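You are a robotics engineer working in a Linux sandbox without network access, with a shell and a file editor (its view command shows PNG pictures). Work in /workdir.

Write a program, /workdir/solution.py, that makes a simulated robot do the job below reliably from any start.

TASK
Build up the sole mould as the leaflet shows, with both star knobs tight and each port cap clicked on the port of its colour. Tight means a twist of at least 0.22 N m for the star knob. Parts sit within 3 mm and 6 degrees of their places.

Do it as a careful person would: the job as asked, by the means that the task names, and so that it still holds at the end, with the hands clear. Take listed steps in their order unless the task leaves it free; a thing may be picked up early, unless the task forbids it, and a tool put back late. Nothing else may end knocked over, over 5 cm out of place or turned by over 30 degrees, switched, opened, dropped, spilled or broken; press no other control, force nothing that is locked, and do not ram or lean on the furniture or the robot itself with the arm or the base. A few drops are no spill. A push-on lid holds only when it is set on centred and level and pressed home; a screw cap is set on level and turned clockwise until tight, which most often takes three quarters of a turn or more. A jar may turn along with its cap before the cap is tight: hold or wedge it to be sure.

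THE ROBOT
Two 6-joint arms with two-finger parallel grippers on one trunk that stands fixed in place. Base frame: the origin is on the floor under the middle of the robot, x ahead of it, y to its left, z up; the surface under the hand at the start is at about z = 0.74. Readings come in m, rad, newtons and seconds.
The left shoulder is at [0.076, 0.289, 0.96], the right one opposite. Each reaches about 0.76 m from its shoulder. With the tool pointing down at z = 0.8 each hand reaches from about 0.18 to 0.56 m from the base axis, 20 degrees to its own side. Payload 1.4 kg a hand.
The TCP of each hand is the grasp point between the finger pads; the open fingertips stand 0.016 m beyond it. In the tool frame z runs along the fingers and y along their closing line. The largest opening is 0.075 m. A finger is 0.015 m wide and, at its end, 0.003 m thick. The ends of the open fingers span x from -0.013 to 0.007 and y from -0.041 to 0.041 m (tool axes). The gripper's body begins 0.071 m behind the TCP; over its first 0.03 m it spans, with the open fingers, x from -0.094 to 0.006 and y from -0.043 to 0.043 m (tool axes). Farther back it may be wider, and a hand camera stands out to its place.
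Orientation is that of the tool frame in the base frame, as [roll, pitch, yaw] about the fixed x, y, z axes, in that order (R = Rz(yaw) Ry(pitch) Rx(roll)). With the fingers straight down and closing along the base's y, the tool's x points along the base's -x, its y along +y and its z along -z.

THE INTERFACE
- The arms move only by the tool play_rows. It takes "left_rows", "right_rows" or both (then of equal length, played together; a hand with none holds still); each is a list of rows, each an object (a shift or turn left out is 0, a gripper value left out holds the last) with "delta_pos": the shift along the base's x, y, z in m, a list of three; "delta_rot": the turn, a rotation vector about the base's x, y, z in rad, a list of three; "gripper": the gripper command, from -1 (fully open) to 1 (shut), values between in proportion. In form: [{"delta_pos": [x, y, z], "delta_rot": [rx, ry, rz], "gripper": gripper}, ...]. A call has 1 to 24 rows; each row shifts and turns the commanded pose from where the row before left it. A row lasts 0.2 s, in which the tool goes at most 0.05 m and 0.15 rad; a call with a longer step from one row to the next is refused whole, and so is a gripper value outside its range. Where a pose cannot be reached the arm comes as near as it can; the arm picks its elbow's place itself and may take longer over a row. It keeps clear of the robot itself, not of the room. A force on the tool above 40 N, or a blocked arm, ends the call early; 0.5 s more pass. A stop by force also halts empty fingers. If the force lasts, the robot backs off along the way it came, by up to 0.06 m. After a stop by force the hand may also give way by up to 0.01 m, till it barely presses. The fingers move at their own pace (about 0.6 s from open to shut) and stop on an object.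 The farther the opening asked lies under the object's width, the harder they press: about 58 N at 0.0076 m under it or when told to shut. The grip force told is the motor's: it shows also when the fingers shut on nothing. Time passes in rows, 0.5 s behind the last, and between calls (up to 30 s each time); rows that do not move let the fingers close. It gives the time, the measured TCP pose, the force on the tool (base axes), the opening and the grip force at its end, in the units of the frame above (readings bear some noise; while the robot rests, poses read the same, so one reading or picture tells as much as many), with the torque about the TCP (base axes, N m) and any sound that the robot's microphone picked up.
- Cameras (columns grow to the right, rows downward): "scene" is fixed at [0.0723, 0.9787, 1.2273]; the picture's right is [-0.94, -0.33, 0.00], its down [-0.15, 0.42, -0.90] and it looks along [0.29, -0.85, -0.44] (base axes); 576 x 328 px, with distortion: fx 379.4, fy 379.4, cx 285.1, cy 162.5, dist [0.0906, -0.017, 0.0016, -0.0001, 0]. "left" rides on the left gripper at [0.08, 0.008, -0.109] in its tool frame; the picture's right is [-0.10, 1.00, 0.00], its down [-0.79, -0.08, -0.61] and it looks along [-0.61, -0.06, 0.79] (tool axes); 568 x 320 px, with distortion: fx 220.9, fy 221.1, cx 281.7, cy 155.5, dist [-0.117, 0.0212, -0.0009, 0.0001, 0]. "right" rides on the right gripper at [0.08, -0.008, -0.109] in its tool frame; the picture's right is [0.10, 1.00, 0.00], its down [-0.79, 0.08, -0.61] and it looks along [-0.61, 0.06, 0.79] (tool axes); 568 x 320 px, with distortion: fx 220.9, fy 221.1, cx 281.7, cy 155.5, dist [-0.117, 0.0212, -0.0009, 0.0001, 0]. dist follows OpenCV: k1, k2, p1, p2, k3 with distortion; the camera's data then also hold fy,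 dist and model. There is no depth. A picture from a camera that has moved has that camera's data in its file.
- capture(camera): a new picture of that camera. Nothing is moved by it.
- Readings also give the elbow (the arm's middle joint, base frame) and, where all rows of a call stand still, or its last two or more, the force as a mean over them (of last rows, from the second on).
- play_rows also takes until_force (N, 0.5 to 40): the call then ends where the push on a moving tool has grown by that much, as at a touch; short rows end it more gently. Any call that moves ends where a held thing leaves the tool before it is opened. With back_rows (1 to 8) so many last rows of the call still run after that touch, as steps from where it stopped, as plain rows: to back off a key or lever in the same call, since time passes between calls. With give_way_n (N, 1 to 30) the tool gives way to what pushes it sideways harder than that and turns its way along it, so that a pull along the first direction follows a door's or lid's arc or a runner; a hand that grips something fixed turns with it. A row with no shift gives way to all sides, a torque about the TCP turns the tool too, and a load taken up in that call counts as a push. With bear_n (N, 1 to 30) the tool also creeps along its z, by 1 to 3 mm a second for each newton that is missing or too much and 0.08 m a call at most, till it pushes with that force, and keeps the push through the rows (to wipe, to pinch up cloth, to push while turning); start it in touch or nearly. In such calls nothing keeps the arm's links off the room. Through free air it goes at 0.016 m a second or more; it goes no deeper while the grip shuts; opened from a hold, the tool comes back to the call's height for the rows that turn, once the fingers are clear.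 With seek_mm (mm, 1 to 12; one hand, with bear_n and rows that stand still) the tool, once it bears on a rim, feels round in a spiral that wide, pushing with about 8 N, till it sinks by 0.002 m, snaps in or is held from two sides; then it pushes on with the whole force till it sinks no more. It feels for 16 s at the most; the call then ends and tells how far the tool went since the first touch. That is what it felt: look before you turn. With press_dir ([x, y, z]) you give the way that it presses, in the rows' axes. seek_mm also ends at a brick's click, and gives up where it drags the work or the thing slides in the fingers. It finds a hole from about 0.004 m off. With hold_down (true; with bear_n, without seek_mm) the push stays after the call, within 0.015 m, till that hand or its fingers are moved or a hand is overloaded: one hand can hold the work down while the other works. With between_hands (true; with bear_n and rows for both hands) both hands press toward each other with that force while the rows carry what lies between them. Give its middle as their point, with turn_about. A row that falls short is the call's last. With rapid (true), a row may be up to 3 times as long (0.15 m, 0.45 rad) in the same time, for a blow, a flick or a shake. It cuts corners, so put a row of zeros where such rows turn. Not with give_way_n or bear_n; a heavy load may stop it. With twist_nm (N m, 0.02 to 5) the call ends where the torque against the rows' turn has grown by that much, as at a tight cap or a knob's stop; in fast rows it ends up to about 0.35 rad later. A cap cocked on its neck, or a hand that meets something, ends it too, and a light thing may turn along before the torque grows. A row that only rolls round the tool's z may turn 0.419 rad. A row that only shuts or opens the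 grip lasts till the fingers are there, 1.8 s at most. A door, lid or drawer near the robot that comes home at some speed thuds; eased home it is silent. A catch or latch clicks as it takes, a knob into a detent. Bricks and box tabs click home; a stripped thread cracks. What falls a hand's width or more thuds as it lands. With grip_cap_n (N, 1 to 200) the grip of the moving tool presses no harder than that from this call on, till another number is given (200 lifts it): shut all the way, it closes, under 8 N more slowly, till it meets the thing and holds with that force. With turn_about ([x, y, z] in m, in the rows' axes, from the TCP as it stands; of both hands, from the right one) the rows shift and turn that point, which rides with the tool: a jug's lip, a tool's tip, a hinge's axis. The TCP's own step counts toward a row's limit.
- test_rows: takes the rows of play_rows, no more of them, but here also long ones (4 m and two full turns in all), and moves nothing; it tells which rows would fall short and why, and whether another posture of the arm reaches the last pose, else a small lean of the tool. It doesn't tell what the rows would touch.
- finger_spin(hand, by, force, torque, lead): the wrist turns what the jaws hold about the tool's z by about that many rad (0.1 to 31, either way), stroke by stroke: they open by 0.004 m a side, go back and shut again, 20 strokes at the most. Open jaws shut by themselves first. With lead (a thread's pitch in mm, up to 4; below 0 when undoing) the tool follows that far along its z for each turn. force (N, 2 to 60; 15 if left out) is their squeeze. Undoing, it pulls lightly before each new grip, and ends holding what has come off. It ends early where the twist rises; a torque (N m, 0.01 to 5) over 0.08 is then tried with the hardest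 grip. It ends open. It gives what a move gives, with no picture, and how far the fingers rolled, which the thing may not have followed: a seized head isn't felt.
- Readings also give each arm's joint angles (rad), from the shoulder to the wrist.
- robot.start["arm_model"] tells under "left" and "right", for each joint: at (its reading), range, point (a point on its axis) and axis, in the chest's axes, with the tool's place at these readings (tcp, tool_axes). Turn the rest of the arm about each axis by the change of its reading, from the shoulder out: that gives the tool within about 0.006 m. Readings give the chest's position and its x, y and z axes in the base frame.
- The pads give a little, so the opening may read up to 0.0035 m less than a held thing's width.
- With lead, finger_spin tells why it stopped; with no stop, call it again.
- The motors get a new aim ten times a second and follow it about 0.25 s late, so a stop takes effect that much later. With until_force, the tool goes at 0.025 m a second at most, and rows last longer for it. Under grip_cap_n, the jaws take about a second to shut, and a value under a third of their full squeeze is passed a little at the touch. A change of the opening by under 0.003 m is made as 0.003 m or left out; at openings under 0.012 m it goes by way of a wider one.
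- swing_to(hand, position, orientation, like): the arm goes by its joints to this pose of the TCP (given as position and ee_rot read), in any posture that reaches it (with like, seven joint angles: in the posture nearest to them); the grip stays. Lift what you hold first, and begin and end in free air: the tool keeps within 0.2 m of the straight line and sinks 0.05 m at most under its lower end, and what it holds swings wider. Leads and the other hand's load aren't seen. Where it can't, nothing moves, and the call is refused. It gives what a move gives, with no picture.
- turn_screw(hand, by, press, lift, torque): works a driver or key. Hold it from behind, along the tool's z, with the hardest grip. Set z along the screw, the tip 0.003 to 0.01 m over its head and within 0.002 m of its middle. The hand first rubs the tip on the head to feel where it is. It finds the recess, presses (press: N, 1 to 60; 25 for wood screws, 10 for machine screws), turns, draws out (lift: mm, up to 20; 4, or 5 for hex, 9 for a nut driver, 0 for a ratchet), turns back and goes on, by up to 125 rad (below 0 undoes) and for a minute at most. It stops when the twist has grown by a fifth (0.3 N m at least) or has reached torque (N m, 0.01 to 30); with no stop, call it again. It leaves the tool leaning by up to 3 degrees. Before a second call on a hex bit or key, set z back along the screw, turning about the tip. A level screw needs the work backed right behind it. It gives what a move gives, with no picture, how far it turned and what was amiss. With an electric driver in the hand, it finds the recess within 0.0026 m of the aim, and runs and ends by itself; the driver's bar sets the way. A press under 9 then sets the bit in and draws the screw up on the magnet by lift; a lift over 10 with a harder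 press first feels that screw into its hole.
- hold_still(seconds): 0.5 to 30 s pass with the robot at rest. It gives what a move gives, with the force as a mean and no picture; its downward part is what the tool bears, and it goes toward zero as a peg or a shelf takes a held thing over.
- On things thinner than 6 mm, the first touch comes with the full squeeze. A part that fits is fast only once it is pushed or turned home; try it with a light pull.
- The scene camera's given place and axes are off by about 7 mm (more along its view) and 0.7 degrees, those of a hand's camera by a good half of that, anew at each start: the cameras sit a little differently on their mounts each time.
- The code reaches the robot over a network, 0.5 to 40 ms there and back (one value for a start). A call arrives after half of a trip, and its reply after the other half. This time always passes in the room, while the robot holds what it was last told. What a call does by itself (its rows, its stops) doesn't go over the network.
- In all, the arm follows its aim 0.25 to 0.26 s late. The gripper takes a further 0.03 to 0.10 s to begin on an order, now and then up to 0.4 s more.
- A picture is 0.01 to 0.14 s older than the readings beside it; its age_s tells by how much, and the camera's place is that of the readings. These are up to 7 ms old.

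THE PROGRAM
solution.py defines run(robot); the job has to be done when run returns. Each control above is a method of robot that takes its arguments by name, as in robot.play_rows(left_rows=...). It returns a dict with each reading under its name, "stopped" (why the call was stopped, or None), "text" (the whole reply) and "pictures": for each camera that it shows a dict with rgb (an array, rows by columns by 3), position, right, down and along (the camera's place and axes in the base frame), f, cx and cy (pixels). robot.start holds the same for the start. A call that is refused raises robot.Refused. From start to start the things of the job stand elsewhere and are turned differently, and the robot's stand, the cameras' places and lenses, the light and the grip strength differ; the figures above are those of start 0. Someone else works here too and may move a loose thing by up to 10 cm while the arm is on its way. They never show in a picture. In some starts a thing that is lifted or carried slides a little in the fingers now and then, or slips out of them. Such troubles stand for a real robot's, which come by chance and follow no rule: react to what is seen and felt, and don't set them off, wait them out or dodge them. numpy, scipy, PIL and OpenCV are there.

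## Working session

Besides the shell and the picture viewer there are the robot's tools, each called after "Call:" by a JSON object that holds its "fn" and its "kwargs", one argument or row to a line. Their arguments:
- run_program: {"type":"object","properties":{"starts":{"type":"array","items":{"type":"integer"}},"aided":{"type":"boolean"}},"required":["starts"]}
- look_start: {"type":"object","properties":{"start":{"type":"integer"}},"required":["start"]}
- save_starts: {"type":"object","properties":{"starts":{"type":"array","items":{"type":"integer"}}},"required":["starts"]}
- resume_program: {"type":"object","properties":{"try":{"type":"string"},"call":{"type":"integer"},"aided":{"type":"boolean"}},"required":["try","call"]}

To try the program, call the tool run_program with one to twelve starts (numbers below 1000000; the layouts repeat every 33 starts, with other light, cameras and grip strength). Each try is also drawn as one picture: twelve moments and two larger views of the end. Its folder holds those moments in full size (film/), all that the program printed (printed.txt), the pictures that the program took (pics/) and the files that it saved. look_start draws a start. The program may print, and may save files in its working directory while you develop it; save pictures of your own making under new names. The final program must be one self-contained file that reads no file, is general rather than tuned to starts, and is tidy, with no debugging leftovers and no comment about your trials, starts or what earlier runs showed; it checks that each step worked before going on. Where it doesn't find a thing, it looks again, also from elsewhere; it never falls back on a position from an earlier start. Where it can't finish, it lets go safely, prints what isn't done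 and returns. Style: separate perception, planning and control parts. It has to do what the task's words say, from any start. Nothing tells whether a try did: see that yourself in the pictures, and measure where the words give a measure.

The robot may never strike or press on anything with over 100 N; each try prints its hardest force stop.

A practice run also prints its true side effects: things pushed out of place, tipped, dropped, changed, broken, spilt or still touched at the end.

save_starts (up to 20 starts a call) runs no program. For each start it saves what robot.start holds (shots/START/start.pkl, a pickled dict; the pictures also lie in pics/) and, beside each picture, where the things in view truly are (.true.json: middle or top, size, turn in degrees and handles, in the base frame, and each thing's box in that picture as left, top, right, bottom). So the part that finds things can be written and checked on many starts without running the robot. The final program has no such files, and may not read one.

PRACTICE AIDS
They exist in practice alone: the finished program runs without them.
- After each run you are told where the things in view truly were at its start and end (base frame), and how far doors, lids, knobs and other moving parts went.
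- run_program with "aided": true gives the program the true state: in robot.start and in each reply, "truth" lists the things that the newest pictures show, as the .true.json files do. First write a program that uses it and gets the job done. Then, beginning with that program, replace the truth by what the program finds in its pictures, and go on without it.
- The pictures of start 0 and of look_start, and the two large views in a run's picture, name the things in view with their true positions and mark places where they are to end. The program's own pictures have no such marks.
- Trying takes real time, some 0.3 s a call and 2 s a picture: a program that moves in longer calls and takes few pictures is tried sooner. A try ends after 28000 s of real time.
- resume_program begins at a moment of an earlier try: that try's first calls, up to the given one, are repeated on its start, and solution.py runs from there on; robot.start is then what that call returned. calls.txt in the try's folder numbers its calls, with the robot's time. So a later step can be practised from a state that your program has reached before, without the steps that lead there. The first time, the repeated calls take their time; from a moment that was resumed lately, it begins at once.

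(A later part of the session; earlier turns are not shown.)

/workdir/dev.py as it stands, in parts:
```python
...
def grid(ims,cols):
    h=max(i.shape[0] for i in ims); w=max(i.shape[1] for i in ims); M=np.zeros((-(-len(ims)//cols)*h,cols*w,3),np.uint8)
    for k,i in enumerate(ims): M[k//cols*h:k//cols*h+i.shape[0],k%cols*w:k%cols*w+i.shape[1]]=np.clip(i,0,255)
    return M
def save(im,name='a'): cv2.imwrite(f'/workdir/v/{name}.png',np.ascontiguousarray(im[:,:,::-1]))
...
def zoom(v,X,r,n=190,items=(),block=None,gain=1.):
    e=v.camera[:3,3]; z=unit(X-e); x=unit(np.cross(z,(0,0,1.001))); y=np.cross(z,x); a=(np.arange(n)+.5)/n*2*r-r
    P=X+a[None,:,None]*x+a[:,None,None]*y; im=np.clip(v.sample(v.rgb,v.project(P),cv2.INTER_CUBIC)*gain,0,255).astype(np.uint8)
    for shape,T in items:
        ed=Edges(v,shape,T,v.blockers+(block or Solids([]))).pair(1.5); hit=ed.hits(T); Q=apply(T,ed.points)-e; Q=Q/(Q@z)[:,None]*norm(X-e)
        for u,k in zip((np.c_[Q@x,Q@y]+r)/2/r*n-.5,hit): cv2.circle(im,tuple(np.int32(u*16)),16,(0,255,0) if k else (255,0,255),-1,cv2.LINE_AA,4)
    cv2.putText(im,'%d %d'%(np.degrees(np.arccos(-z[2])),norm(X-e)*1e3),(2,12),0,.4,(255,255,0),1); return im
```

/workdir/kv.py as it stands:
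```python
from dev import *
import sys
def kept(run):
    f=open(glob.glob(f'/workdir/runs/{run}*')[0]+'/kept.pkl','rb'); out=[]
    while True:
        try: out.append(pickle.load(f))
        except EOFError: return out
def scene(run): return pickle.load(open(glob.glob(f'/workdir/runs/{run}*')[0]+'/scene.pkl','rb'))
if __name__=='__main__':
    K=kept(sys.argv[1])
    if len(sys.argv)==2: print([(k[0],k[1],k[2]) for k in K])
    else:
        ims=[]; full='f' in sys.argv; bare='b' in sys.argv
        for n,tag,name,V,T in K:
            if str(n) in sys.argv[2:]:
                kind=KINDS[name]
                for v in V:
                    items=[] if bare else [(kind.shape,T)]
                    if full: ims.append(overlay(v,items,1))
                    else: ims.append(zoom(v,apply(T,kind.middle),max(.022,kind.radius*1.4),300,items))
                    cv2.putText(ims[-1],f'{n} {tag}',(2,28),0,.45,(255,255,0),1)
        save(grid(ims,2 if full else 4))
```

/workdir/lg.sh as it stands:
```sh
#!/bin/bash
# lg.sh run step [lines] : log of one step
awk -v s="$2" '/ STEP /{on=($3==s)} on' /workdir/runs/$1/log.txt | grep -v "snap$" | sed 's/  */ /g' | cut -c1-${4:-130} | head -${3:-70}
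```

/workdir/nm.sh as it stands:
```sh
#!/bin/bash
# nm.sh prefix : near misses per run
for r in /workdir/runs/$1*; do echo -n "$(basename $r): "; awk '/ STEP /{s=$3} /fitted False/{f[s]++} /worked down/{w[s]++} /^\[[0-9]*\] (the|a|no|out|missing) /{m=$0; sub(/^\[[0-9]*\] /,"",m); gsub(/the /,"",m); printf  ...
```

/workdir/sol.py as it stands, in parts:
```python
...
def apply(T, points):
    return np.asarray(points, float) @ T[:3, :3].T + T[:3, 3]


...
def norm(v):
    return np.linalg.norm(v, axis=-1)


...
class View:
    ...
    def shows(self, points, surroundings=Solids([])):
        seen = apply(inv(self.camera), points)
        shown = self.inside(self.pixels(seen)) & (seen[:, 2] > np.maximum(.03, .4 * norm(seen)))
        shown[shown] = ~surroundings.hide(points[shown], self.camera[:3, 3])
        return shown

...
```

Call:
{"fn": "run_program", "kwargs": {
  "starts": [21,22,24,27,28,30,6,15,17,29,0,1],
  "aided": true
}}

```text
start 21: the program ran to its end; ended at 1967 s after 1479 calls; force stops 0; side effects: none; picture: runs/032_start21/film.png
truly, at the start (base frame, m): mould base middle [0.486, 0.244, 0.775], turned -92.0 degrees; outer side ring middle [0.334, 0.577, 0.76], turned -96.0 degrees; inner side ring middle [0.417, 0.568, 0.76], turned -96.0 degrees; core plate middle [0.523, 0.556, 0.774], turned -96.0 degrees; heel insert middle [0.313, 0.038, 0.754], turned -106.0 degrees; waist insert middle [0.362, -0.05, 0.754], turned -90.0 degrees; toe insert middle [0.349, -0.131, 0.754], turned -159.0 degrees; vent plug middle [0.422, -0.003, 0.755], turned 120.0 degrees; guide pin middle [0.565, 0.05, 0.777], turned -90.0 degrees; guide pin middle [0.565, 0.008, 0.777], turned -90.0 degrees; guide pin middle [0.565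, -0.034, 0.777], turned -90.0 degrees; guide pin middle [0.565, -0.076, 0.777], turned -90.0 degrees; sprue bush middle [0.528, -0.125, 0.759], turned -136.0 degrees; clamp collar middle [0.371, 0.096, 0.744], turned -105.0 degrees; clamp collar middle [0.518, -0.021, 0.752], turned -137.0 degrees; star knob middle [0.498, 0.04, 0.76], turned -90.0 degrees
truly, at the end (base frame, m): mould base middle [0.486, 0.244, 0.775], turned -92.0 degrees; outer side ring middle [0.458, 0.246, 0.774], turned -92.0 degrees; inner side ring middle [0.513, 0.243, 0.774], turned -93.0 degrees; core plate middle [0.485, 0.244, 0.8], turned -92.0 degrees; guide pin middle [0.44, 0.166, 0.775], turned -36.0 degrees; guide pin middle [0.524, 0.163, 0.775], turned -126.0 degrees; sprue bush middle [0.483, 0.194, 0.797], turned 163.0 degrees; clamp collar middle [0.49, 0.357, 0.798], turned -116.0 degrees; clamp collar middle [0.481, 0.131, 0.798], turned 109.0 degrees; star knob middle [0.481, 0.131, 0.814], turned -15.0 degrees; red port cap middle [0.434, 0.364, 0.774], turned 115.0 degrees; blue port cap middle [0.425, 0.129, 0.774], turned -124.0 degrees; mould plate board middle [0.443, 0.565, 0.75], turned -96.0 degrees
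left 0

start 22: the program ran to its end; ended at 1010 s after 872 calls; force stops 0; side effects: none; picture: runs/032_start22/film.png
truly, at the start (base frame, m): mould base middle [0.43, 0.14, 0.775], turned 17.0 degrees; outer side ring middle [0.318, 0.483, 0.76], turned -107.0 degrees; inner side ring middle [0.432, 0.47, 0.76], turned -90.0 degrees; core plate middle [0.539, 0.469, 0.774], turned -90.0 degrees; heel insert middle [0.324, -0.059, 0.754], turned 80.0 degrees; waist insert middle [0.362, -0.15, 0.754], turned -90.0 degrees; toe insert middle [0.313, -0.221, 0.754], turned 9.0 degrees; vent plug middle [0.383, -0.043, 0.755], turned 19.0 degrees; guide pin middle [0.565, -0.05, 0.777], turned -90.0 degrees; guide pin middle [0.565, -0.092, 0.777], turned -90.0 degrees; guide pin middle [0.565, -0.134, 0.777], turned -90.0 degrees; guide pin middle [0.565, -0.176, 0.777], turned -90.0 degrees; sprue bush middle [0.486, -0.178, 0.759], turned -91.0 degrees; clamp collar middle [0.435, -0.098, 0.752], turned -90.0 degrees; clamp collar middle [0.535, -0.214, 0.752], turned 107.0 degrees; star knob middle [0.498, -0.06, 0.76], turned -90.0 degrees
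truly, at the end (base frame, m): mould base middle [0.43, 0.14, 0.775], turned 17.0 degrees; outer side ring middle [0.288, 0.422, 0.757], turned 90.0 degrees; inner side ring middle [0.432, 0.47, 0.76], turned -90.0 degrees; core plate middle [0.539, 0.469, 0.774], turned -90.0 degrees; heel insert middle [0.381, 0.125, 0.768], turned 17.0 degrees; waist insert middle [0.428, 0.139, 0.768], turned 17.0 degrees; toe insert middle [0.477, 0.155, 0.768], turned 17.0 degrees; vent plug middle [0.428, 0.139, 0.769], turned -23.0 degrees; guide pin middle [0.495, 0.204, 0.775], turned -43.0 degrees; guide pin middle [0.342, 0.157, 0.775], turned -45.0 degrees; guide pin middle [0.519, 0.124, 0.775], turned 2.0 degrees; guide pin middle [0.366, 0.077, 0.775], turned -43.0 degrees; sprue bush middle [0.486, -0.178, 0.759], turned -91.0 degrees; clamp collar middle [0.435, -0.098, 0.752], turned -90.0 degrees; clamp collar middle [0.535, -0.214, 0.752], turned 106.0 degrees; star knob middle [0.498, -0.06, 0.76], turned -90.0 degrees
STOP Lost('the outer ring is not to be seen')
left 10

start 24: the program ran to its end; ended at 1973 s after 1526 calls; force stops 0; side effects: none; picture: runs/032_start24/film.png
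truly, at the start (base frame, m): mould base middle [0.431, 0.313, 0.775], turned 172.0 degrees; outer side ring middle [0.331, 0.634, 0.76], turned -87.0 degrees; inner side ring middle [0.426, 0.598, 0.76], turned -93.0 degrees; core plate middle [0.533, 0.592, 0.774], turned -93.0 degrees; heel insert middle [0.295, 0.061, 0.753], turned 89.0 degrees; waist insert middle [0.362, 0.0, 0.754], turned -90.0 degrees; toe insert middle [0.368, -0.099, 0.754], turned -17.0 degrees; vent plug middle [0.435, 0.105, 0.755], turned -90.0 degrees; guide pin middle [0.565, 0.1, 0.777], turned -90.0 degrees; guide pin middle [0.565, 0.058, 0.777], turned -90.0 degrees; guide pin middle [0.565, 0.016, 0.777], turned -90.0 degrees; guide pin middle [0.565, -0.026, 0.777], turned -90.0 degrees; sprue bush middle [0.608, -0.058, 0.751], turned 152.0 degrees; clamp collar middle [0.407, 0.153, 0.744], turned -40.0 degrees; clamp collar middle [0.484, -0.082, 0.752], turned 38.0 degrees; star knob middle [0.384, 0.074, 0.76], turned 156.0 degrees
truly, at the end (base frame, m): mould base middle [0.431, 0.313, 0.775], turned 172.0 degrees; outer side ring middle [0.435, 0.341, 0.774], turned 172.0 degrees; core plate middle [0.43, 0.313, 0.801], turned 172.0 degrees; guide pin middle [0.357, 0.366, 0.775], turned -154.0 degrees; sprue bush middle [0.381, 0.32, 0.797], turned -178.0 degrees; clamp collar middle [0.319, 0.329, 0.798], turned 164.0 degrees; clamp collar middle [0.543, 0.298, 0.798], turned 174.0 degrees; star knob middle [0.319, 0.328, 0.815], turned -91.0 degrees; star knob middle [0.543, 0.298, 0.814], turned -57.0 degrees; red port cap middle [0.555, 0.353, 0.774], turned 153.0 degrees; blue port cap middle [0.321, 0.384, 0.774], turned 86.0 degrees; mould plate board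 middle [0.453, 0.596, 0.75], turned -93.0 degrees
left 0

start 27: the program ran to its end; ended at 1993 s after 1512 calls; force stops 0; side effects: none; picture: runs/032_start27/film.png
truly, at the start (base frame, m): mould base middle [0.485, 0.1, 0.775], turned -90.0 degrees; outer side ring middle [0.337, 0.397, 0.76], turned -83.0 degrees; inner side ring middle [0.42, 0.406, 0.76], turned -83.0 degrees; core plate middle [0.525, 0.418, 0.774], turned -83.0 degrees; heel insert middle [0.309, -0.087, 0.754], turned 11.0 degrees; waist insert middle [0.364, -0.178, 0.754], turned 78.0 degrees; toe insert middle [0.362, -0.283, 0.754], turned -90.0 degrees; vent plug middle [0.431, -0.056, 0.747], turned 80.0 degrees; guide pin middle [0.565, -0.1, 0.777], turned -90.0 degrees; guide pin middle [0.565, -0.142, 0.777], turned -90.0 degrees; guide pin middle [0.565, -0.184, 0.777], turned -90.0 degrees; guide pin middle [0.565, -0.226, 0.777], turned -90.0 degrees; sprue bush middle [0.594, -0.305, 0.759], turned 46.0 degrees; clamp collar middle [0.435, -0.121, 0.752], turned -156.0 degrees; clamp collar middle [0.514, -0.22, 0.752], turned 10.0 degrees; star knob middle [0.498, -0.11, 0.76], turned -90.0 degrees
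truly, at the end (base frame, m): mould base middle [0.485, 0.1, 0.775], turned -90.0 degrees; outer side ring middle [0.457, 0.1, 0.774], turned -90.0 degrees; inner side ring middle [0.513, 0.1, 0.774], turned -90.0 degrees; core plate middle [0.484, 0.1, 0.8], turned -90.0 degrees; guide pin middle [0.443, 0.02, 0.775], turned -57.0 degrees; guide pin middle [0.527, 0.02, 0.775], turned -79.0 degrees; sprue bush middle [0.485, 0.05, 0.797], turned 91.0 degrees; clamp collar middle [0.485, -0.013, 0.798], turned 172.0 degrees; star knob middle [0.485, -0.013, 0.814], turned -173.0 degrees; blue port cap middle [0.429, -0.018, 0.774], turned -177.0 degrees; mould plate board middle [0.446, 0.409, 0.75], turned -83.0 degrees; mould parts board middle [0.451, -0.199, 0.751], turned -90.0 degrees
left 0

start 28: the program ran to its end; ended at 2101 s after 1623 calls; force stops 0; side effects: none; picture: runs/032_start28/film.png
truly, at the start (base frame, m): mould base middle [0.462, 0.253, 0.775], turned -165.0 degrees; outer side ring middle [0.348, 0.58, 0.76], turned -82.0 degrees; inner side ring middle [0.43, 0.593, 0.76], turned -82.0 degrees; core plate middle [0.535, 0.608, 0.774], turned -82.0 degrees; heel insert middle [0.341, 0.018, 0.754], turned 67.0 degrees; waist insert middle [0.362, -0.05, 0.754], turned -90.0 degrees; toe insert middle [0.362, -0.133, 0.754], turned -90.0 degrees; vent plug middle [0.396, 0.104, 0.747], turned -90.0 degrees; guide pin middle [0.565, 0.05, 0.777], turned -90.0 degrees; guide pin middle [0.565, 0.008, 0.777], turned -90.0 degrees; guide pin middle [0.565, -0.034, 0.777], turned -90.0 degrees; guide pin middle [0.565, -0.076, 0.777], turned -90.0 degrees; sprue bush middle [0.527, -0.139, 0.759], turned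 -13.0 degrees; clamp collar middle [0.435, -0.011, 0.752], turned -10.0 degrees; clamp collar middle [0.518, -0.094, 0.752], turned -159.0 degrees; star knob middle [0.48, 0.071, 0.76], turned -127.0 degrees
truly, at the end (base frame, m): mould base middle [0.462, 0.253, 0.775], turned -165.0 degrees; outer side ring middle [0.455, 0.28, 0.774], turned -165.0 degrees; inner side ring middle [0.469, 0.226, 0.774], turned -165.0 degrees; core plate middle [0.462, 0.253, 0.8], turned -165.0 degrees; guide pin middle [0.528, 0.315, 0.775], turned -131.0 degrees; guide pin middle [0.374, 0.273, 0.775], turned -176.0 degrees; guide pin middle [0.55, 0.233, 0.775], turned -131.0 degrees; guide pin middle [0.395, 0.192, 0.775], turned -64.0 degrees; sprue bush middle [0.411, 0.247, 0.806], turned -75.0 degrees; clamp collar middle [0.571, 0.282, 0.798], turned 37.0 degrees; clamp collar middle [0.352, 0.224, 0.798], turned -97.0 degrees; star knob middle [0.571, 0.283, 0.814], turned -158.0 degrees; star knob middle [0.353, 0.224, 0.814], turned 54.0 degrees; red port cap middle [0.561, 0.338, 0.774], turned 156.0 degrees; blue port cap middle [0.333, 0.276, 0.774], turned -127.0 degrees; mould plate board middle [0.456, 0.596, 0.75], turned -82.0 degrees
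left 0

start 30: the program ran to its end; ended at 2158 s after 1605 calls; force stops 0; side effects: none; picture: runs/032_start30/film.png
truly, at the start (base frame, m): mould base middle [0.477, 0.181, 0.775], turned 159.0 degrees; outer side ring middle [0.396, 0.48, 0.76], turned -91.0 degrees; inner side ring middle [0.479, 0.478, 0.76], turned -91.0 degrees; core plate middle [0.585, 0.475, 0.774], turned -91.0 degrees; heel insert middle [0.353, 0.003, 0.754], turned 74.0 degrees; waist insert middle [0.397, -0.102, 0.754], turned -89.0 degrees; toe insert middle [0.399, -0.185, 0.754], turned -89.0 degrees; vent plug middle [0.429, -0.016, 0.755], turned 86.0 degrees; guide pin middle [0.598, 0.002, 0.777], turned -89.0 degrees; guide pin middle [0.599, -0.04, 0.777], turned -89.0 degrees; guide pin middle [0.6, -0.082, 0.777], turned -89.0 degrees; guide pin middle [0.601, -0.124, 0.777], turned -89.0 degrees; sprue bush middle [0.489, -0.175, 0.759], turned 172.0 degrees; clamp collar middle [0.469, -0.049, 0.752], turned -89.0 degrees; clamp collar middle [0.47, -0.105, 0.752], turned -89.0 degrees; star knob middle [0.531, -0.009, 0.76], turned -89.0 degrees
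truly, at the end (base frame, m): mould base middle [0.477, 0.181, 0.775], turned 159.0 degrees; outer side ring middle [0.486, 0.207, 0.774], turned 159.0 degrees; inner side ring middle [0.466, 0.155, 0.774], turned 159.0 degrees; core plate middle [0.476, 0.182, 0.801], turned 159.0 degrees; guide pin middle [0.417, 0.249, 0.775], turned -145.0 degrees; guide pin middle [0.566, 0.192, 0.775], turned -145.0 degrees; guide pin middle [0.386, 0.171, 0.775], turned -55.0 degrees; sprue bush middle [0.43, 0.2, 0.797], turned -97.0 degrees; clamp collar middle [0.371, 0.223, 0.798], turned 72.0 degrees; clamp collar middle [0.582, 0.141, 0.798], turned -67.0 degrees; star knob middle [0.371, 0.222, 0.815], turned 111.0 degrees; star knob middle [0.582, 0.141, 0.814], turned -122.0 degrees; red port cap middle [0.607, 0.191, 0.774], turned 43.0 degrees; blue port cap middle [0.387, 0.276, 0.774], turned 36.0 degrees; mould plate board middle [0.505, 0.477, 0.75], turned -91.0 degrees; mould parts board middle [0.489, -0.099, 0.751], turned -88.0 degrees
left 0

start 6: the program ran to its end; ended at 2016 s after 1545 calls; force stops 0; side effects: none; picture: runs/032_start6/film.png
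truly, at the start (base frame, m): mould base middle [0.521, 0.215, 0.775], turned -152.0 degrees; outer side ring middle [0.387, 0.482, 0.76], turned -74.0 degrees; inner side ring middle [0.481, 0.507, 0.76], turned -87.0 degrees; core plate middle [0.588, 0.513, 0.774], turned -87.0 degrees; heel insert middle [0.352, 0.009, 0.754], turned 67.0 degrees; waist insert middle [0.382, -0.11, 0.754], turned -125.0 degrees; toe insert middle [0.373, -0.2, 0.754], turned 166.0 degrees; vent plug middle [0.471, 0.038, 0.747], turned -40.0 degrees; guide pin middle [0.615, 0.0, 0.777], turned -90.0 degrees; guide pin middle [0.615, -0.042, 0.777], turned -90.0 degrees; guide pin middle [0.615, -0.084, 0.777], turned -90.0 degrees; guide pin middle [0.615, -0.126, 0.777], turned -90.0 degrees; sprue bush middle [0.574, -0.193, 0.76], turned 91.0 degrees; clamp collar middle [0.485, -0.048, 0.752], turned -90.0 degrees; clamp collar middle [0.466, -0.171, 0.752], turned -87.0 degrees; star knob middle [0.528, 0.003, 0.76], turned -125.0 degrees
truly, at the end (base frame, m): mould base middle [0.521, 0.215, 0.775], turned -152.0 degrees; outer side ring middle [0.507, 0.24, 0.774], turned -152.0 degrees; core plate middle [0.52, 0.215, 0.801], turned -152.0 degrees; guide pin middle [0.571, 0.29, 0.775], turned -118.0 degrees; guide pin middle [0.43, 0.214, 0.775], turned -51.0 degrees; guide pin middle [0.47, 0.14, 0.775], turned -95.0 degrees; sprue bush middle [0.476, 0.192, 0.797], turned 98.0 degrees; clamp collar middle [0.62, 0.269, 0.798], turned -90.0 degrees; clamp collar middle [0.421, 0.162, 0.798], turned 111.0 degrees; star knob middle [0.62, 0.268, 0.814], turned -156.0 degrees; star knob middle [0.421, 0.162, 0.815], turned 82.0 degrees; red port cap middle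 [0.598, 0.32, 0.774], turned -99.0 degrees; blue port cap middle [0.39, 0.209, 0.774], turned -162.0 degrees; mould plate board middle [0.508, 0.509, 0.75], turned -87.0 degrees
left 0

start 15: the program ran to its end; ended at 2085 s after 1612 calls; force stops 0; side effects: none; picture: runs/032_start15/film.png
truly, at the start (base frame, m): mould base middle [0.421, 0.07, 0.775], turned -164.0 degrees; outer side ring middle [0.344, 0.416, 0.76], turned -103.0 degrees; inner side ring middle [0.43, 0.428, 0.76], turned -104.0 degrees; core plate middle [0.528, 0.372, 0.774], turned -103.0 degrees; heel insert middle [0.338, -0.124, 0.754], turned 108.0 degrees; waist insert middle [0.362, -0.2, 0.754], turned -90.0 degrees; toe insert middle [0.361, -0.294, 0.754], turned -28.0 degrees; vent plug middle [0.408, -0.083, 0.755], turned 164.0 degrees; guide pin middle [0.565, -0.1, 0.777], turned -90.0 degrees; guide pin middle [0.565, -0.142, 0.777], turned -90.0 degrees; guide pin middle [0.565, -0.184, 0.777], turned -90.0 degrees; guide pin middle [0.565, -0.226, 0.777], turned -90.0 degrees; sprue bush middle [0.622, -0.251, 0.752], turned 89.0 degrees; clamp collar middle [0.434, -0.131, 0.752], turned 128.0 degrees; clamp collar middle [0.435, -0.204, 0.752], turned -90.0 degrees; star knob middle [0.498, -0.11, 0.76], turned -90.0 degrees
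truly, at the end (base frame, m): mould base middle [0.421, 0.07, 0.775], turned -164.0 degrees; outer side ring middle [0.413, 0.097, 0.774], turned -164.0 degrees; core plate middle [0.42, 0.07, 0.8], turned -164.0 degrees; guide pin middle [0.486, 0.133, 0.775], turned -63.0 degrees; guide pin middle [0.332, 0.089, 0.775], turned 95.0 degrees; guide pin middle [0.509, 0.052, 0.775], turned -131.0 degrees; sprue bush middle [0.372, 0.057, 0.797], turned -175.0 degrees; clamp collar middle [0.529, 0.101, 0.798], turned 67.0 degrees; clamp collar middle [0.312, 0.039, 0.798], turned 148.0 degrees; star knob middle [0.529, 0.102, 0.814], turned -84.0 degrees; star knob middle [0.312, 0.039, 0.814], turned -161.0 degrees; red port cap middle [0.519, 0.157, 0.774], turned 170.0 degrees; blue port cap middle [0.292, 0.092, 0.774], turned -115.0 degrees; mould plate board middle [0.45, 0.391, 0.75], turned -103.0 degrees; mould parts board middle [0.448, -0.201, 0.751], turned -90.0 degrees
left 0

start 17: the program ran to its end; ended at 747 s after 539 calls; force stops 0; side effects: none; picture: runs/032_start17/film.png
truly, at the start (base frame, m): mould base middle [0.535, 0.15, 0.775], turned -90.0 degrees; outer side ring middle [0.4, 0.474, 0.76], turned -92.0 degrees; inner side ring middle [0.479, 0.425, 0.76], turned 83.0 degrees; core plate middle [0.589, 0.467, 0.774], turned -92.0 degrees; heel insert middle [0.412, -0.067, 0.754], turned -90.0 degrees; waist insert middle [0.412, -0.15, 0.754], turned -90.0 degrees; toe insert middle [0.39, -0.221, 0.754], turned 1.0 degrees; vent plug middle [0.435, 0.0, 0.747], turned -159.0 degrees; guide pin middle [0.615, -0.05, 0.777], turned -90.0 degrees; guide pin middle [0.615, -0.092, 0.777], turned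 -90.0 degrees; guide pin middle [0.615, -0.134, 0.777], turned -90.0 degrees; guide pin middle [0.615, -0.176, 0.777], turned -90.0 degrees; sprue bush middle [0.673, -0.241, 0.752], turned 89.0 degrees; clamp collar middle [0.496, -0.079, 0.752], turned 166.0 degrees; clamp collar middle [0.522, -0.254, 0.752], turned -114.0 degrees; star knob middle [0.553, 0.001, 0.756], turned 180.0 degrees
truly, at the end (base frame, m): mould base middle [0.535, 0.15, 0.775], turned -90.0 degrees; outer side ring middle [0.4, 0.474, 0.76], turned -92.0 degrees; inner side ring middle [0.479, 0.425, 0.76], turned 83.0 degrees; core plate middle [0.589, 0.467, 0.774], turned -92.0 degrees; heel insert middle [0.535, 0.202, 0.768], turned -90.0 degrees; waist insert middle [0.535, 0.153, 0.768], turned -90.0 degrees; toe insert middle [0.536, 0.101, 0.768], turned -90.0 degrees; vent plug middle [0.535, 0.153, 0.769], turned 65.0 degrees; guide pin middle [0.493, 0.206, 0.767], turned -180.0 degrees; guide pin middle [0.615, -0.092, 0.777], turned -90.0 degrees; guide pin middle [0.615, -0.134, 0.777], turned -90.0 degrees; guide pin middle [0.615, -0.176, 0.777], turned -90.0 degrees; sprue bush middle [0.673, -0.241, 0.752], turned 89.0 degrees; clamp collar middle [0.496, -0.079, 0.752], turned 166.0 degrees; clamp collar middle [0.522, -0.254, 0.752], turned -114.0 degrees; star knob middle [0.553, 0.001, 0.756], turned 180.0 degrees
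STOP Trouble('the pin does not go onto its seat')
left 14

start 29: the program ran to its end; ended at 1725 s after 1334 calls; force stops 0; side effects: none; picture: runs/032_start29/film.png
truly, at the start (base frame, m): mould base middle [0.331, 0.153, 0.775], turned 38.0 degrees; outer side ring middle [0.235, 0.465, 0.76], turned -89.0 degrees; inner side ring middle [0.318, 0.467, 0.76], turned -89.0 degrees; core plate middle [0.424, 0.469, 0.774], turned -89.0 degrees; heel insert middle [0.27, -0.038, 0.754], turned 145.0 degrees; waist insert middle [0.237, -0.143, 0.754], turned -36.0 degrees; toe insert middle [0.262, -0.233, 0.754], turned -90.0 degrees; vent plug middle [0.344, -0.141, 0.755], turned 31.0 degrees; guide pin middle [0.465, -0.05, 0.777], turned -90.0 degrees; guide pin middle [0.465, -0.092, 0.777], turned -90.0 degrees; guide pin middle [0.465, -0.134, 0.777], turned -90.0 degrees; guide pin middle [0.465, -0.176, 0.777], turned -90.0 degrees; sprue bush middle [0.339, -0.196, 0.759], turned 109.0 degrees; clamp collar middle [0.35, -0.016, 0.75], turned 64.0 degrees; clamp collar middle [0.421, -0.237, 0.752], turned -111.0 degrees; star knob middle [0.398, -0.06, 0.76], turned -90.0 degrees
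truly, at the end (base frame, m): mould base middle [0.331, 0.153, 0.775], turned 38.0 degrees; outer side ring middle [0.349, 0.131, 0.774], turned 38.0 degrees; inner side ring middle [0.314, 0.175, 0.774], turned 38.0 degrees; core plate middle [0.331, 0.153, 0.8], turned 38.0 degrees; guide pin middle [0.368, 0.236, 0.775], turned 117.0 degrees; guide pin middle [0.421, 0.17, 0.775], turned -63.0 degrees; sprue bush middle [0.37, 0.185, 0.797], turned -30.0 degrees; clamp collar middle [0.421, 0.223, 0.798], turned -164.0 degrees; clamp collar middle [0.243, 0.084, 0.798], turned -77.0 degrees; star knob middle [0.42, 0.223, 0.814], turned -99.0 degrees; star knob middle [0.243, 0.083, 0.814], turned -169.0 degrees; red port cap middle [0.274, 0.036, 0.774], turned 161.0 degrees; blue port cap middle [0.459, 0.182, 0.774], turned -136.0 degrees; mould plate board middle [0.344, 0.467, 0.75], turned -89.0 degrees; mould parts board middle [0.35, -0.15, 0.751], turned -90.0 degrees
left 0

start 0: the program ran to its end; ended at 1858 s after 1408 calls; force stops 0; side effects: none; picture: runs/032_start0/film.png
truly, at the start (base frame, m): mould base middle [0.417, 0.159, 0.775], turned 19.0 degrees; outer side ring middle [0.284, 0.432, 0.76], turned -91.0 degrees; inner side ring middle [0.357, 0.485, 0.76], turned 86.0 degrees; core plate middle [0.474, 0.429, 0.774], turned -91.0 degrees; heel insert middle [0.256, -0.055, 0.754], turned -180.0 degrees; waist insert middle [0.312, -0.15, 0.754], turned -90.0 degrees; toe insert middle [0.314, -0.248, 0.754], turned -139.0 degrees; vent plug middle [0.351, -0.025, 0.755], turned 126.0 degrees; guide pin middle [0.515, -0.05, 0.777], turned -90.0 degrees; guide pin middle [0.515, -0.092, 0.777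], turned -90.0 degrees; guide pin middle [0.515, -0.134, 0.777], turned -90.0 degrees; guide pin middle [0.515, -0.176, 0.777], turned -90.0 degrees; sprue bush middle [0.515, -0.235, 0.765], turned -90.0 degrees; clamp collar middle [0.385, -0.098, 0.752], turned -90.0 degrees; clamp collar middle [0.567, -0.186, 0.744], turned -56.0 degrees; star knob middle [0.435, -0.024, 0.76], turned 116.0 degrees
truly, at the end (base frame, m): mould base middle [0.417, 0.159, 0.775], turned 19.0 degrees; outer side ring middle [0.426, 0.133, 0.774], turned 19.0 degrees; inner side ring middle [0.408, 0.185, 0.774], turned 19.0 degrees; core plate middle [0.417, 0.159, 0.8], turned 19.0 degrees; guide pin middle [0.479, 0.225, 0.775], turned -37.0 degrees; guide pin middle [0.328, 0.173, 0.775], turned -39.0 degrees; guide pin middle [0.506, 0.146, 0.775], turned -14.0 degrees; sprue bush middle [0.463, 0.176, 0.797], turned 13.0 degrees; clamp collar middle [0.524, 0.196, 0.798], turned -65.0 degrees; clamp collar middle [0.311, 0.122, 0.798], turned -34.0 degrees; star knob middle [0.524, 0.196, 0.814], turned -51.0 degrees; star knob middle [0.31, 0.122, 0.814], turned -122.0 degrees; blue port cap middle [0.547, 0.145, 0.774], turned 137.0 degrees; mould plate board middle [0.394, 0.43, 0.75], turned -91.0 degrees; mould parts board middle [0.401, -0.15, 0.751], turned -90.0 degrees
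left 0

start 1: the program ran to its end; ended at 2094 s after 1575 calls; force stops 0; side effects: none; picture: runs/032_start1/film.png
truly, at the start (base frame, m): mould base middle [0.457, 0.255, 0.775], turned 89.0 degrees; outer side ring middle [0.393, 0.552, 0.76], turned -90.0 degrees; inner side ring middle [0.476, 0.551, 0.76], turned -90.0 degrees; core plate middle [0.583, 0.551, 0.774], turned -90.0 degrees; heel insert middle [0.354, 0.039, 0.754], turned 130.0 degrees; waist insert middle [0.382, -0.067, 0.754], turned 111.0 degrees; toe insert middle [0.381, -0.155, 0.754], turned -156.0 degrees; vent plug middle [0.47, 0.02, 0.755], turned -76.0 degrees; guide pin middle [0.615, 0.05, 0.777], turned -90.0 degrees; guide pin middle [0.615, 0.008, 0.777], turned -90.0 degrees; guide pin middle [0.615, -0.034, 0.777], turned -90.0 degrees; guide pin middle [0.615, -0.076, 0.777], turned -90.0 degrees; sprue bush middle [0.511, -0.12, 0.759], turned -20.0 degrees; clamp collar middle [0.429, 0.004, 0.752], turned 97.0 degrees; clamp collar middle [0.493, -0.075, 0.752], turned -79.0 degrees; star knob middle [0.429, 0.068, 0.76], turned -70.0 degrees
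truly, at the end (base frame, m): mould base middle [0.457, 0.255, 0.775], turned 89.0 degrees; outer side ring middle [0.485, 0.255, 0.774], turned 89.0 degrees; inner side ring middle [0.429, 0.255, 0.774], turned 89.0 degrees; core plate middle [0.457, 0.255, 0.8], turned 89.0 degrees; guide pin middle [0.416, 0.336, 0.775], turned 33.0 degrees; guide pin middle [0.5, 0.334, 0.775], turned -124.0 degrees; guide pin middle [0.414, 0.176, 0.775], turned -102.0 degrees; guide pin middle [0.498, 0.174, 0.775], turned -80.0 degrees; sprue bush middle [0.457, 0.304, 0.797], turned -87.0 degrees; clamp collar middle [0.459, 0.368, 0.798], turned 112.0 degrees; clamp collar middle [0.455, 0.143, 0.798], turned -22.0 degrees; star knob middle [0.459, 0.368, 0.814], turned 126.0 degrees; star knob middle [0.456, 0.142, 0.814], turned -75.0 degrees; red port cap middle [0.512, 0.136, 0.774], turned 177.0 degrees; blue port cap middle [0.515, 0.372, 0.774], turned -145.0 degrees; mould plate board middle [0.503, 0.551, 0.75], turned -90.0 degrees
left 0
```

```bash
cd /workdir && ./nm.sh 032; ./lg.sh 032_start28 11 80 140 | grep -v "true-est"; grep "TRUE\|^\[[0-9]*\] [a-z]" runs/032_start28/log.txt | tail -32 | cut -c1-120 | grep -v snap
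```

```text
032_start0: | [] real 2739 cpu 107 MB 216
032_start1: 16:red cap does not go in; f16=10 | [] real 3304 cpu 98 MB 197
032_start15: 11:sprue is no longer there; 16:red cap is no longer there; f2=2 f3=3 f13=5 | [] real 3162 cpu 128 MB 209
032_start17: 4:no way to take pin to its se; 4:no way to take pin to its se; 4:no way to take pin to its se; 4:no way to take pin to its se; 4:no way to take pin to its se; 4:no way to take pin to its se; 4:no way to take pin to its se; 4:no way to take pin to its se; 4:no way to take pin to its se; 4:no way to take pin to its se; 4:no way to take pin to its se; | ['pin', 'pin', 'pin', 'pin', 'outer ring', 'inner ring', 'plate', 
032_start21: 3:vent does not go in; 7:gone sprue; f3=11 w8=2 | [] real 3106 cpu 102 MB 207
032_start22: | ['outer ring', 'inner ring', 'plate', 'sprue', 'collar', 'collar', 'knob', 'knob', 'red cap', 'blue cap'] real 1074 cpu 118 MB 214
032_start24: 1:gone red; 3:vent is no longer there; f5=6 f7=3 | [] real 2887 cpu 107 MB 213
032_start27: f11=2 | [] real 3210 cpu 106 MB 212
032_start28: :missing inner ring; 1:waist is no longer there; 16:tight; 16:red cap is no longer there; f2=2 | [] real 3124 cpu 123 MB 200
032_start29: | [] real 2612 cpu 97 MB 214
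032_start30: 2:part has slipped out; 14:knob is no longer there; 17:fingers missed blue cap; 17:tight; 17:fingers missed blue cap; | [] real 3214 cpu 146 MB 215
032_start6: | [] real 3199 cpu 114 MB 212
[793] STEP 11 sprue t 963.8
[802] inspect sprue ['0.95', '0.95'] paint 0.99 ends 0.0 lean 0 [ 0.9 -0.1 -0.5]
[802] sprue right tight False cost 4.2 tilt 15 touch [0. 0. 8.]
[806] before 0.94 paint 0.98 [ 0.1 1.3 -0.1 -0.1 0. 0. ]
[810] at grasp [ 0.2 -0.6 0.6 0. 0. -0.1]
[811] width 0.0228 0.024
[814] in hand 1 0.86 p0.98 e0.0 [-0.1 -0.1 0.2 0.3 0.1 -0.3] base [1. 0.1 0.3]
[818] in hand 1 0.76 p0.92 e0.0 [-0. 0. 0.1 -0.1 0.3 0.1] base [-0.1 -0.4 0. ]
[820] lower 0 N [-0.6 0.8 -1.2 0.2 0.1 0.1] 0.6
[821] lower 0 N [-0.7 0.9 -1.3 0.2 0.1 0.1] -0.8
[832] inspect sprue ['0.92', '0.87'] paint 0.98 ends 0.0 lean 0 [-0.1 -0.9 0.1]
[832] sprue left tight False cost 0.5 tilt 0 touch [ 0. 0. 11.]
[837] before 0.67 paint 0.98 [ 0.5 1. -0.1 -0. 0. -0. ]
[841] at grasp [ 0. -0.2 -0.1 0.1 -0.1 0.1]
[842] width 0.0224 0.024
[845] in hand 1 0.83 p0.98 e0.0 [-0.2 0.1 0.3 0. -0.1 -0. ] base None
[848] in hand 1 0.93 p0.98 e0.0 [-0. 0. -0. 0. 0.2 -0. ] base [0.2 0.1 0. ]
[851] in hand 1 0.97 p0.98 e0.0 [-0.1 0. -0. 0. -0. -0. ] base [ 0.1 0.3 -0.1]
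[855] over seat [-0.8 0. 1.4 0.1 0. -0. ]
[856] lower 0 N [ 1.1 0. 5.7 -0.1 0. 0. ] -2.3
[857] lower 0 N [ 0.9 -0.3 2.5 -0.1 0. 0. ] -2.6
[858] lower 0 N [ 0.9 -0.3 1.4 -0.1 -0. -0. ] -2.9
[859] lower 0 N [ 0.9 -0.2 1.4 -0.1 -0. -0. ] -2.9
[860] lower 2 N [ 0.4 -0.4 -0.2 -0.2 0.2 -0.1] -4.1
[861] lower 2 N [ 0.4 -0.5 -0.1 -0.2 0.2 -0.1] -4.2
[861] fitted True -0.1
[871] on seat 2 0.88 paint 0.98 ends 0.0 height -0.2
[872] TRUE sprue [49.7 0.1 35. ] z [24. 46.] tilt 0 yaw 82.0
[872]   TRUE sprue [49.7  0.1 35. ] z [24. 46.] tilt 0 yaw 82.0
[880] collar left tight False cost 1.4 tilt 7 touch [ 0.  0. 13.]
[927]   TRUE collar [-112.8    0.2   36. ] z [32. 40.] tilt 0 yaw 202.0
[936] collar right tight False cost 4.4 tilt 0 touch [ 0.  0. 13.]
[967] collar left tight False cost 0.7 tilt 0 touch [ 0.  0. 13.]
[1017]   TRUE collar [-112.8    0.2   36. ] z [32. 40.] tilt 0 yaw 202.0
[1017]   TRUE collar [113.1   0.8  36. ] z [32. 41.] tilt 1 yaw 68.0
[1025] knob left tight False cost 1.5 tilt 22 touch [0. 0. 3.]
[1060]   TRUE knob [-113.1   -0.8   60. ] z [47. 72.] tilt 0 yaw 2.0
[1068] knob left tight False cost 2.3 tilt 22 touch [0. 0. 3.]
[1106]   TRUE knob [-113.1   -0.8   60. ] z [47. 72.] tilt 0 yaw 2.0
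[1106]   TRUE knob [113.8  -0.5  60. ] z [47. 72.] tilt 0 yaw 147.0
[1184] knob False 2.4
[1335] knob True 0.5
[1363] knob True 0.7
[1376] knob True 0.5
[1389] knob True 0.7
[1401] red cap right tight True cost 13.0 tilt 45 touch [ 3.  0. 13.]
[1435] red cap left tight False cost 8.4 tilt 38 touch [ 0.  0. 11.]
[1470] red cap left tight False cost 1.6 tilt 15 touch [0. 0. 3.]
[1474] the red cap is no longer there
[1480] red cap left tight False cost 1.6 tilt 15 touch [0. 0. 3.]
[1523]   TRUE red cap [-117.6  -56.5   12. ] z [ 0. 24.] tilt 0 yaw 321.0
[1540] blue cap right tight False cost 7.7 tilt 37 touch [ 0.  0. 13.]
[1576] blue cap left tight False cost 1.1 tilt 7 touch [0. 0. 8.]
[1621]   TRUE blue cap [118.7 -55.6  12. ] z [ 0. 24.] tilt 0 yaw 38.0
```

```bash
cd /workdir && cat > trk.py <<'E'
from kv import *
K=kept(sys.argv[1]); sc=scene(sys.argv[1]); X=apply(sc.base,np.array(eval(sys.argv[2]))*MM); ims=[]; last=-99
for n,tag,name,V,T in K:
    if int(sys.argv[3])<=n<=int(sys.argv[4]) and tag not in('truth',):
        W=[v for v in V if v.shows(X[None],v.blockers).all() and norm(v.camera[:3,3]-X)<.3]
        if W and n-last>=int(sys.argv[5]):
            last=n; ims.append(zoom(W[-1],X,float(sys.argv[6]) if len(sys.argv)>6 else .045,200)); cv2.putText(ims[-1],f'{n} {tag}',(2,14),0,.45,(255,0,0),1)
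save(grid(ims[:18],6))
E
python trk.py 032_start28 "(50,0,40)" 870 1625 20; grep -n "heard" runs/032_start28/texts.txt | cut -c1-60,150-330 | tail -8
```

```text
1277:1512 play_rows [('left_rows', 7)] None F[-0.5, -0.3, 16
1358:1610 play_rows [('left_rows', 3)] None F[3.8, 1.2, 13.4
```

View /workdir/v/a.png

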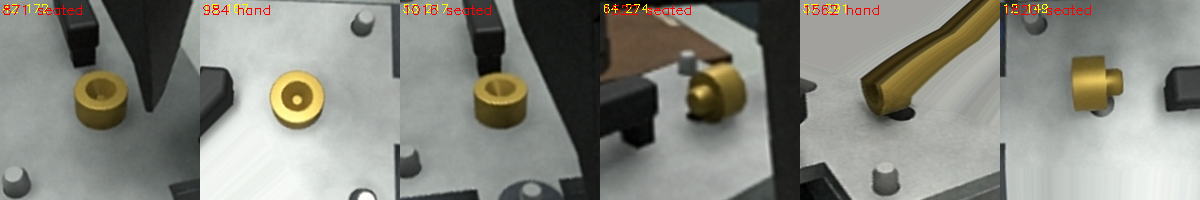

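```bash
cd /workdir && ls runs/032_start28 runs/032_start28/film | head -40 | tr '\n' ' '; ls runs/032_start28/pics | wc -l; sed -i 's/<.3\]/<.6]/' trk.py; python trk.py 032_start28 "(50,0,40)" 1016 1522 1; ./lg.sh 032_start28 16 100 120 | grep -v "true-est\|lower" | head -42
```

```text
runs/032_start28: calls.txt film film.png kept.pkl log.txt pics printed.txt scene.pkl snap1017.pkl snap102.pkl snap1060.pkl snap1389.pkl snap146.pkl snap1523.pkl snap258.pkl snap355.pkl snap399.pkl snap457.pkl snap523.pkl snap584.pkl snap639.pkl snap691.pkl snap746.pkl snap793.pkl snap872.pkl snap927.pkl solution.py texts.txt  runs/032_start28/film: 00_0s.png 01_47s.png 02_158s.png 03_247s.png 04_463s.png 05_682s.png 06_858s.png 07_1017s.png 08_1326s.png 516
[1389] STEP 16 red cap t 1787.2
[1397] inspect red cap ['0.91', '0.90'] paint 0.98 ends 0.0 lean 90 [ 1.1 -0.8 -0.2]
[1401] inspect red cap ['0.87', '0.87'] paint 0.98 ends 0.8 lean 93 [ 1.4 -0.7 -0. ]
[1401] red cap right tight True cost 13.0 tilt 45 touch [ 3. 0. 13.]
[1404] before 0.66 paint 0.97 [-0.7 -1.7 -0.1 -0. -0. 0.1]
[1408] at grasp [ 0.3 -0.4 0.5 0.2 0. 0.1]
[1409] width 0.0232 0.0232
[1413] in hand 1 1.00 p0.91 e0.0 [ 0.8 -0.2 -0.1 0.2 -0. -1.7] base [0.6 0. 0. ]
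[1417] in hand 1 0.88 p0.97 e0.0 [ 0. 0.1 -0. -0.1 0. 0.6] base None
[1431] inspect red cap ['0.69', '0.30'] paint 0.98 ends 0.1 lean 90 [ 2. -5.4 0.2]
[1435] inspect red cap ['0.74', '0.26'] paint 0.96 ends 0.9 lean 90 [ 1.7 -5.4 0.2]
[1435] red cap left tight False cost 8.4 tilt 38 touch [ 0. 0. 11.]
[1438] before 0.50 paint 0.97 [-0.3 1.1 -0. 0. -0. 0.2]
[1443] at grasp [-0.4 -0.5 0. -0. 0.1 -0. ]
[1444] width 0.0168 0.0177
[1448] in hand 1 0.57 p0.97 e0.0 [ 0.5 -0. 0.2 0.2 0.1 -1. ] base [-0.4 0.1 0.1]
[1456] in hand 2 1.00 p0.53 e0.0 [ 0.1 0.1 -0.4 -0.1 -1.7 0.3] base [0.1 0.2 0.7]
[1470] inspect red cap ['0.79', '0.09'] paint 0.98 ends 1.4 lean 0 [-5.2 2.7 0.1]
[1470] red cap left tight False cost 1.6 tilt 15 touch [0. 0. 3.]
[1474] before 0.32 paint 0.97 [-0.5 -0.4 -0.1 0. -0. 0. ]
[1474] the red cap is no longer there
[1480] inspect red cap ['0.69', '0.67'] paint 0.98 ends 1.8 lean 0 [-0.1 -0. -0.3]
[1480] red cap left tight False cost 1.6 tilt 15 touch [0. 0. 3.]
[1483] before 0.79 paint 0.97 [-0.6 -0.8 0. -0. 0. 0. ]
[1486] at grasp [-0.1 0.2 0.1 0.2 -0.1 -0.1]
[1487] width 0.0168 0.0177
[1490] in hand 1 0.88 p0.83 e0.5 [-0.9 -0. -0.2 0.4 -0.2 -0.4] base None
[1495] in hand 1 0.81 p0.97 e0.5 [ 0. 0. -0.2 -0. 0.3 0. ] base [ 0.1 -0. -0.2]
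[1499] in hand 1 0.93 p0.97 e0.6 [ 0.1 0.1 -0.2 -0.1 0.3 0.1] base [ 0.2 0.1 -0.1]
[1502] over seat [ 0. -0.2 1.9 0.1 0.1 -0.1]
[1509] push 6 False [-3.1, -0.7, 6.3] [ 0. -0.2 0.3 -0.3 -0.1 0.1]
[1510] push 10 False [-1.6, -0.1, 10.8] [-0.5 -0.6 -0.3 -0.4 -0.1 0.1]
[1511] push 14 False [-1.1, -0.3, 14.1] [-1.1 0.2 -1.2 -0.5 -0.1 0.2]
[1512] push 18 True [-0.5, -0.3, 16.2] [-1.9 0.5 -2.3 -0.6 0.4 0.2]
[1512] fitted True 0.5
[1522] on seat 2 0.83 paint 0.98 ends 1.5 height 0.6
[1523] TRUE red cap [-117.6 -56.5 12. ] z [ 0. 24.] tilt 0 yaw 321.0
```

View /workdir/v/a.png

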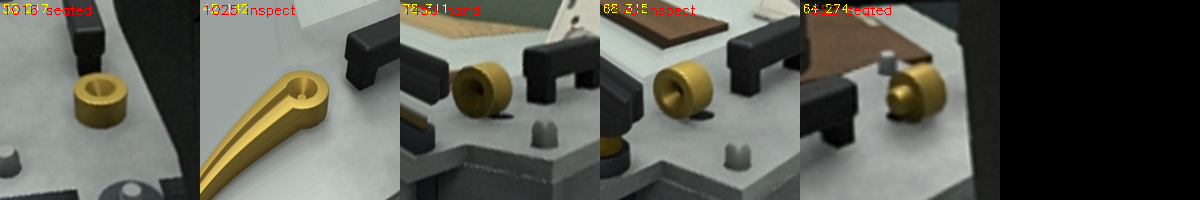

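```bash
cd /workdir && ls runs/032_start28/film; ls runs/032_start28/pics | tail -90 | grep png | tr '\n' ' '; echo; grep -n capture runs/032_start28/calls.txt | tail -52 | cut -c1-60 | awk '{printf "%s | ",$0}' | cut -c1-2200; grep "stroke" runs/032_start28/log.txt | awk '{printf "%s%s ",$1,$3}'
```

```text
00_0s.png
01_47s.png
02_158s.png
03_247s.png
04_463s.png
05_682s.png
06_858s.png
07_1017s.png
08_1326s.png
09_1638s.png
10_2080s.png
11_2101s.png
755_left.png 758_left.png 762_left.png 781_left.png 786_left.png 790_left.png 791_scene.png 795_left.png 798_left.png 801_left.png 808_left.png 812_left.png 816_left.png 830_left.png 835_left.png 838_left.png 839_scene.png 844_right.png 848_right.png 852_right.png 860_right.png 864_right.png 874_right.png 878_right.png 884_left.png 892_left.png 895_left.png 898_left.png 914_left.png 918_left.png 919_scene.png 923_left.png 927_left.png 932_left.png 942_left.png 946_left.png 949_left.png 969_left.png 973_left.png 974_scene.png 979_right.png 983_right.png 987_right.png 995_right.png 999_right.png 
1073:1073 1286.9 s capture | 1083:1083 1295.3 s capture | 1087:1087 1306.9 s capture | 1090:1090 1309.3 s capture | 1106:1106 1326.4 s capture | 1110:1110 1333.9 s capture | 1188:1188 1479.8 s capture | 1339:1339 1718.3 s capture | 1367:1367 1766.1 s capture | 1380:1380 1778.1 s capture | 1394:1394 1793.4 s capture | 1397:1397 1799.4 s capture | 1401:1401 1805.7 s capture | 1404:1404 1824.7 s capture | 1413:1413 1832.5 s capture | 1417:1417 1842.5 s capture | 1427:1427 1852.1 s capture | 1431:1431 1857.7 s capture | 1435:1435 1867.4 s capture | 1438:1438 1873.8 s capture | 1448:1448 1882.0 s capture | 1452:1452 1893.5 s capture | 1455:1455 1895.2 s capture | 1466:1466 1905.8 s capture | 1470:1470 1911.3 s capture | 1474:1474 1918.0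 s capture | 1477:1477 1920.4 s capture | 1480:1480 1924.4 s capture | 1483:1483 1926.8 s capture | 1490:1490 1933.1 s capture | 1495:1495 1941.8 s capture | 1499:1499 1945.0 s capture | 1518:1518 1970.4 s capture | 1522:1522 1975.7 s capture | 1523:1523 1975.8 s capture | 1528:1528 1984.1 s capture | 1532:1532 1989.2 s capture | 1537:1537 1997.8 s capture | 1540:1540 2003.5 s capture | 1544:1544 2008.5 s capture | 1553:1553 2016.3 s capture | 1558:1558 2026.1 s capture | 1561:1561 2027.9 s capture | 1572:1572 2040.7 s capture | 1576:1576 2046.3 s capture | 1581:1581 2054.5 s capture | 1589:1589 2061.4 s capture | 1593:1593 2069.4 s capture | 1596:1596 2071.6 s capture | 1615:1615 2090.1 s capture | 1620:1620 2097.5 s capture | 1621:1621 2097.7 s capture | 
[1116]184 [1125]185 [1134]185 [1142]185 [1149]185 [1158]185 [1166]184 [1174]185 [1181]146 [1192]123 [1201]123 [1209]123 [1217]124 [1226]123 [1234]123 [1243]124 [1252]123 [1260]123 [1269]124 [1277]122 [1284]123 [1292]123 [1300]124 [1306]123 [1314]124 [1323]123 [1332]74 [1343]184 [1352]185 [1360]99 [1373]1 [1386]2 
```

```bash
cd /workdir && cat > pv.py <<'E'
from dev import *
import sys
ims=[]
for n in sys.argv[2:]:
    f=(glob.glob(f'runs/{sys.argv[1]}/pics/{int(n)+1}_*.png')+glob.glob(f'runs/{sys.argv[1]}/pics/{n}_*.png'))[0] if n.isdigit() else glob.glob(f'runs/{sys.argv[1]}/film/{n}*')[0]
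    im=cv2.imread(f)[:,:,::-1].copy(); im=cv2.resize(im,(480,int(480*im.shape[0]/im.shape[1])),interpolation=cv2.INTER_AREA); cv2.putText(im,f.split('/')[-1],(2,14),0,.45,(255,0,0),1); ims.append(im)
save(grid(ims,3))
E
ls runs/032_start28/pics | grep "^1[0-4]...*png" | tr '\n' ' '; python pv.py 032_start28 1090 1106 1110 1188 1339 1367 1380 1417 09_
```

```text
1009_right.png 100_right.png 1014_left.png 1019_left.png 1028_left.png 1032_left.png 1035_left.png 1047_left.png 104_right.png 1060_left.png 1064_left.png 1065_scene.png 1069_left.png 1073_left.png 1077_left.png 107_right.png 1086_left.png 1089_left.png 1092_left.png 1108_scene.png 1111_left.png 1116_left.png 1121_left.png 112_left.png 1131_left.png 1135_left.png 1138_left.png 1154_scene.png 1158_left.png 117_left.png 120_left.png 1238_left.png 124_left.png 127_left.png 136_left.png 1391_left.png 141_left.png 1420_left.png 1433_left.png 1447_right.png 144_left.png 1450_right.png 1454_right.png 1458_right.png 1467_right.png 1471_right.png 1481_right.png 1485_right.png 1489_left.png 1492_left.png Traceback (most recent call last):
  File "/workdir/pv.py", line 5, in <module>
    f=(glob.glob(f'runs/{sys.argv[1]}/pics/{int(n)+1}_*.png')+glob.glob(f'runs/{sys.argv[1]}/pics/{n}_*.png'))[0] if n.isdigit() else glob.glob(f'runs/{sys.argv[1]}/film/{n}*')[0]
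      ~~~~~~~~~~~~~~~~~~~~~~~~~~~~~~~~~~~~~~~~~~~~~~~~~~~~~~~~~~~~~~~~~~~~~~~~~~~~~~~~~~~~~~~~~~~~~~~~~~~~~~~~^^^
IndexError: list index out of range
```

View /workdir/v/a.png

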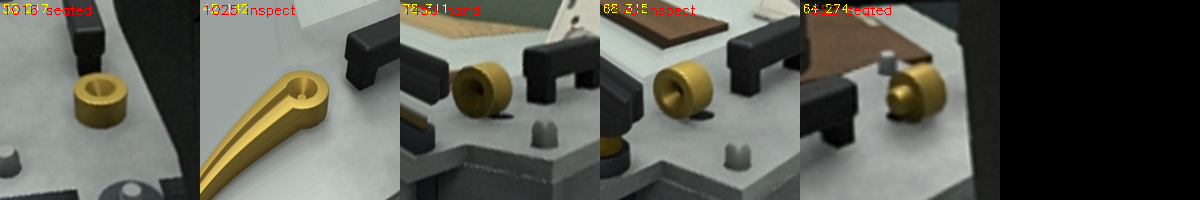

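```bash
cd /workdir && python pv.py 032_start28 1131 1138 1154 1158 1238 1391 1420 1433 09_
```

```text
(no output)
```

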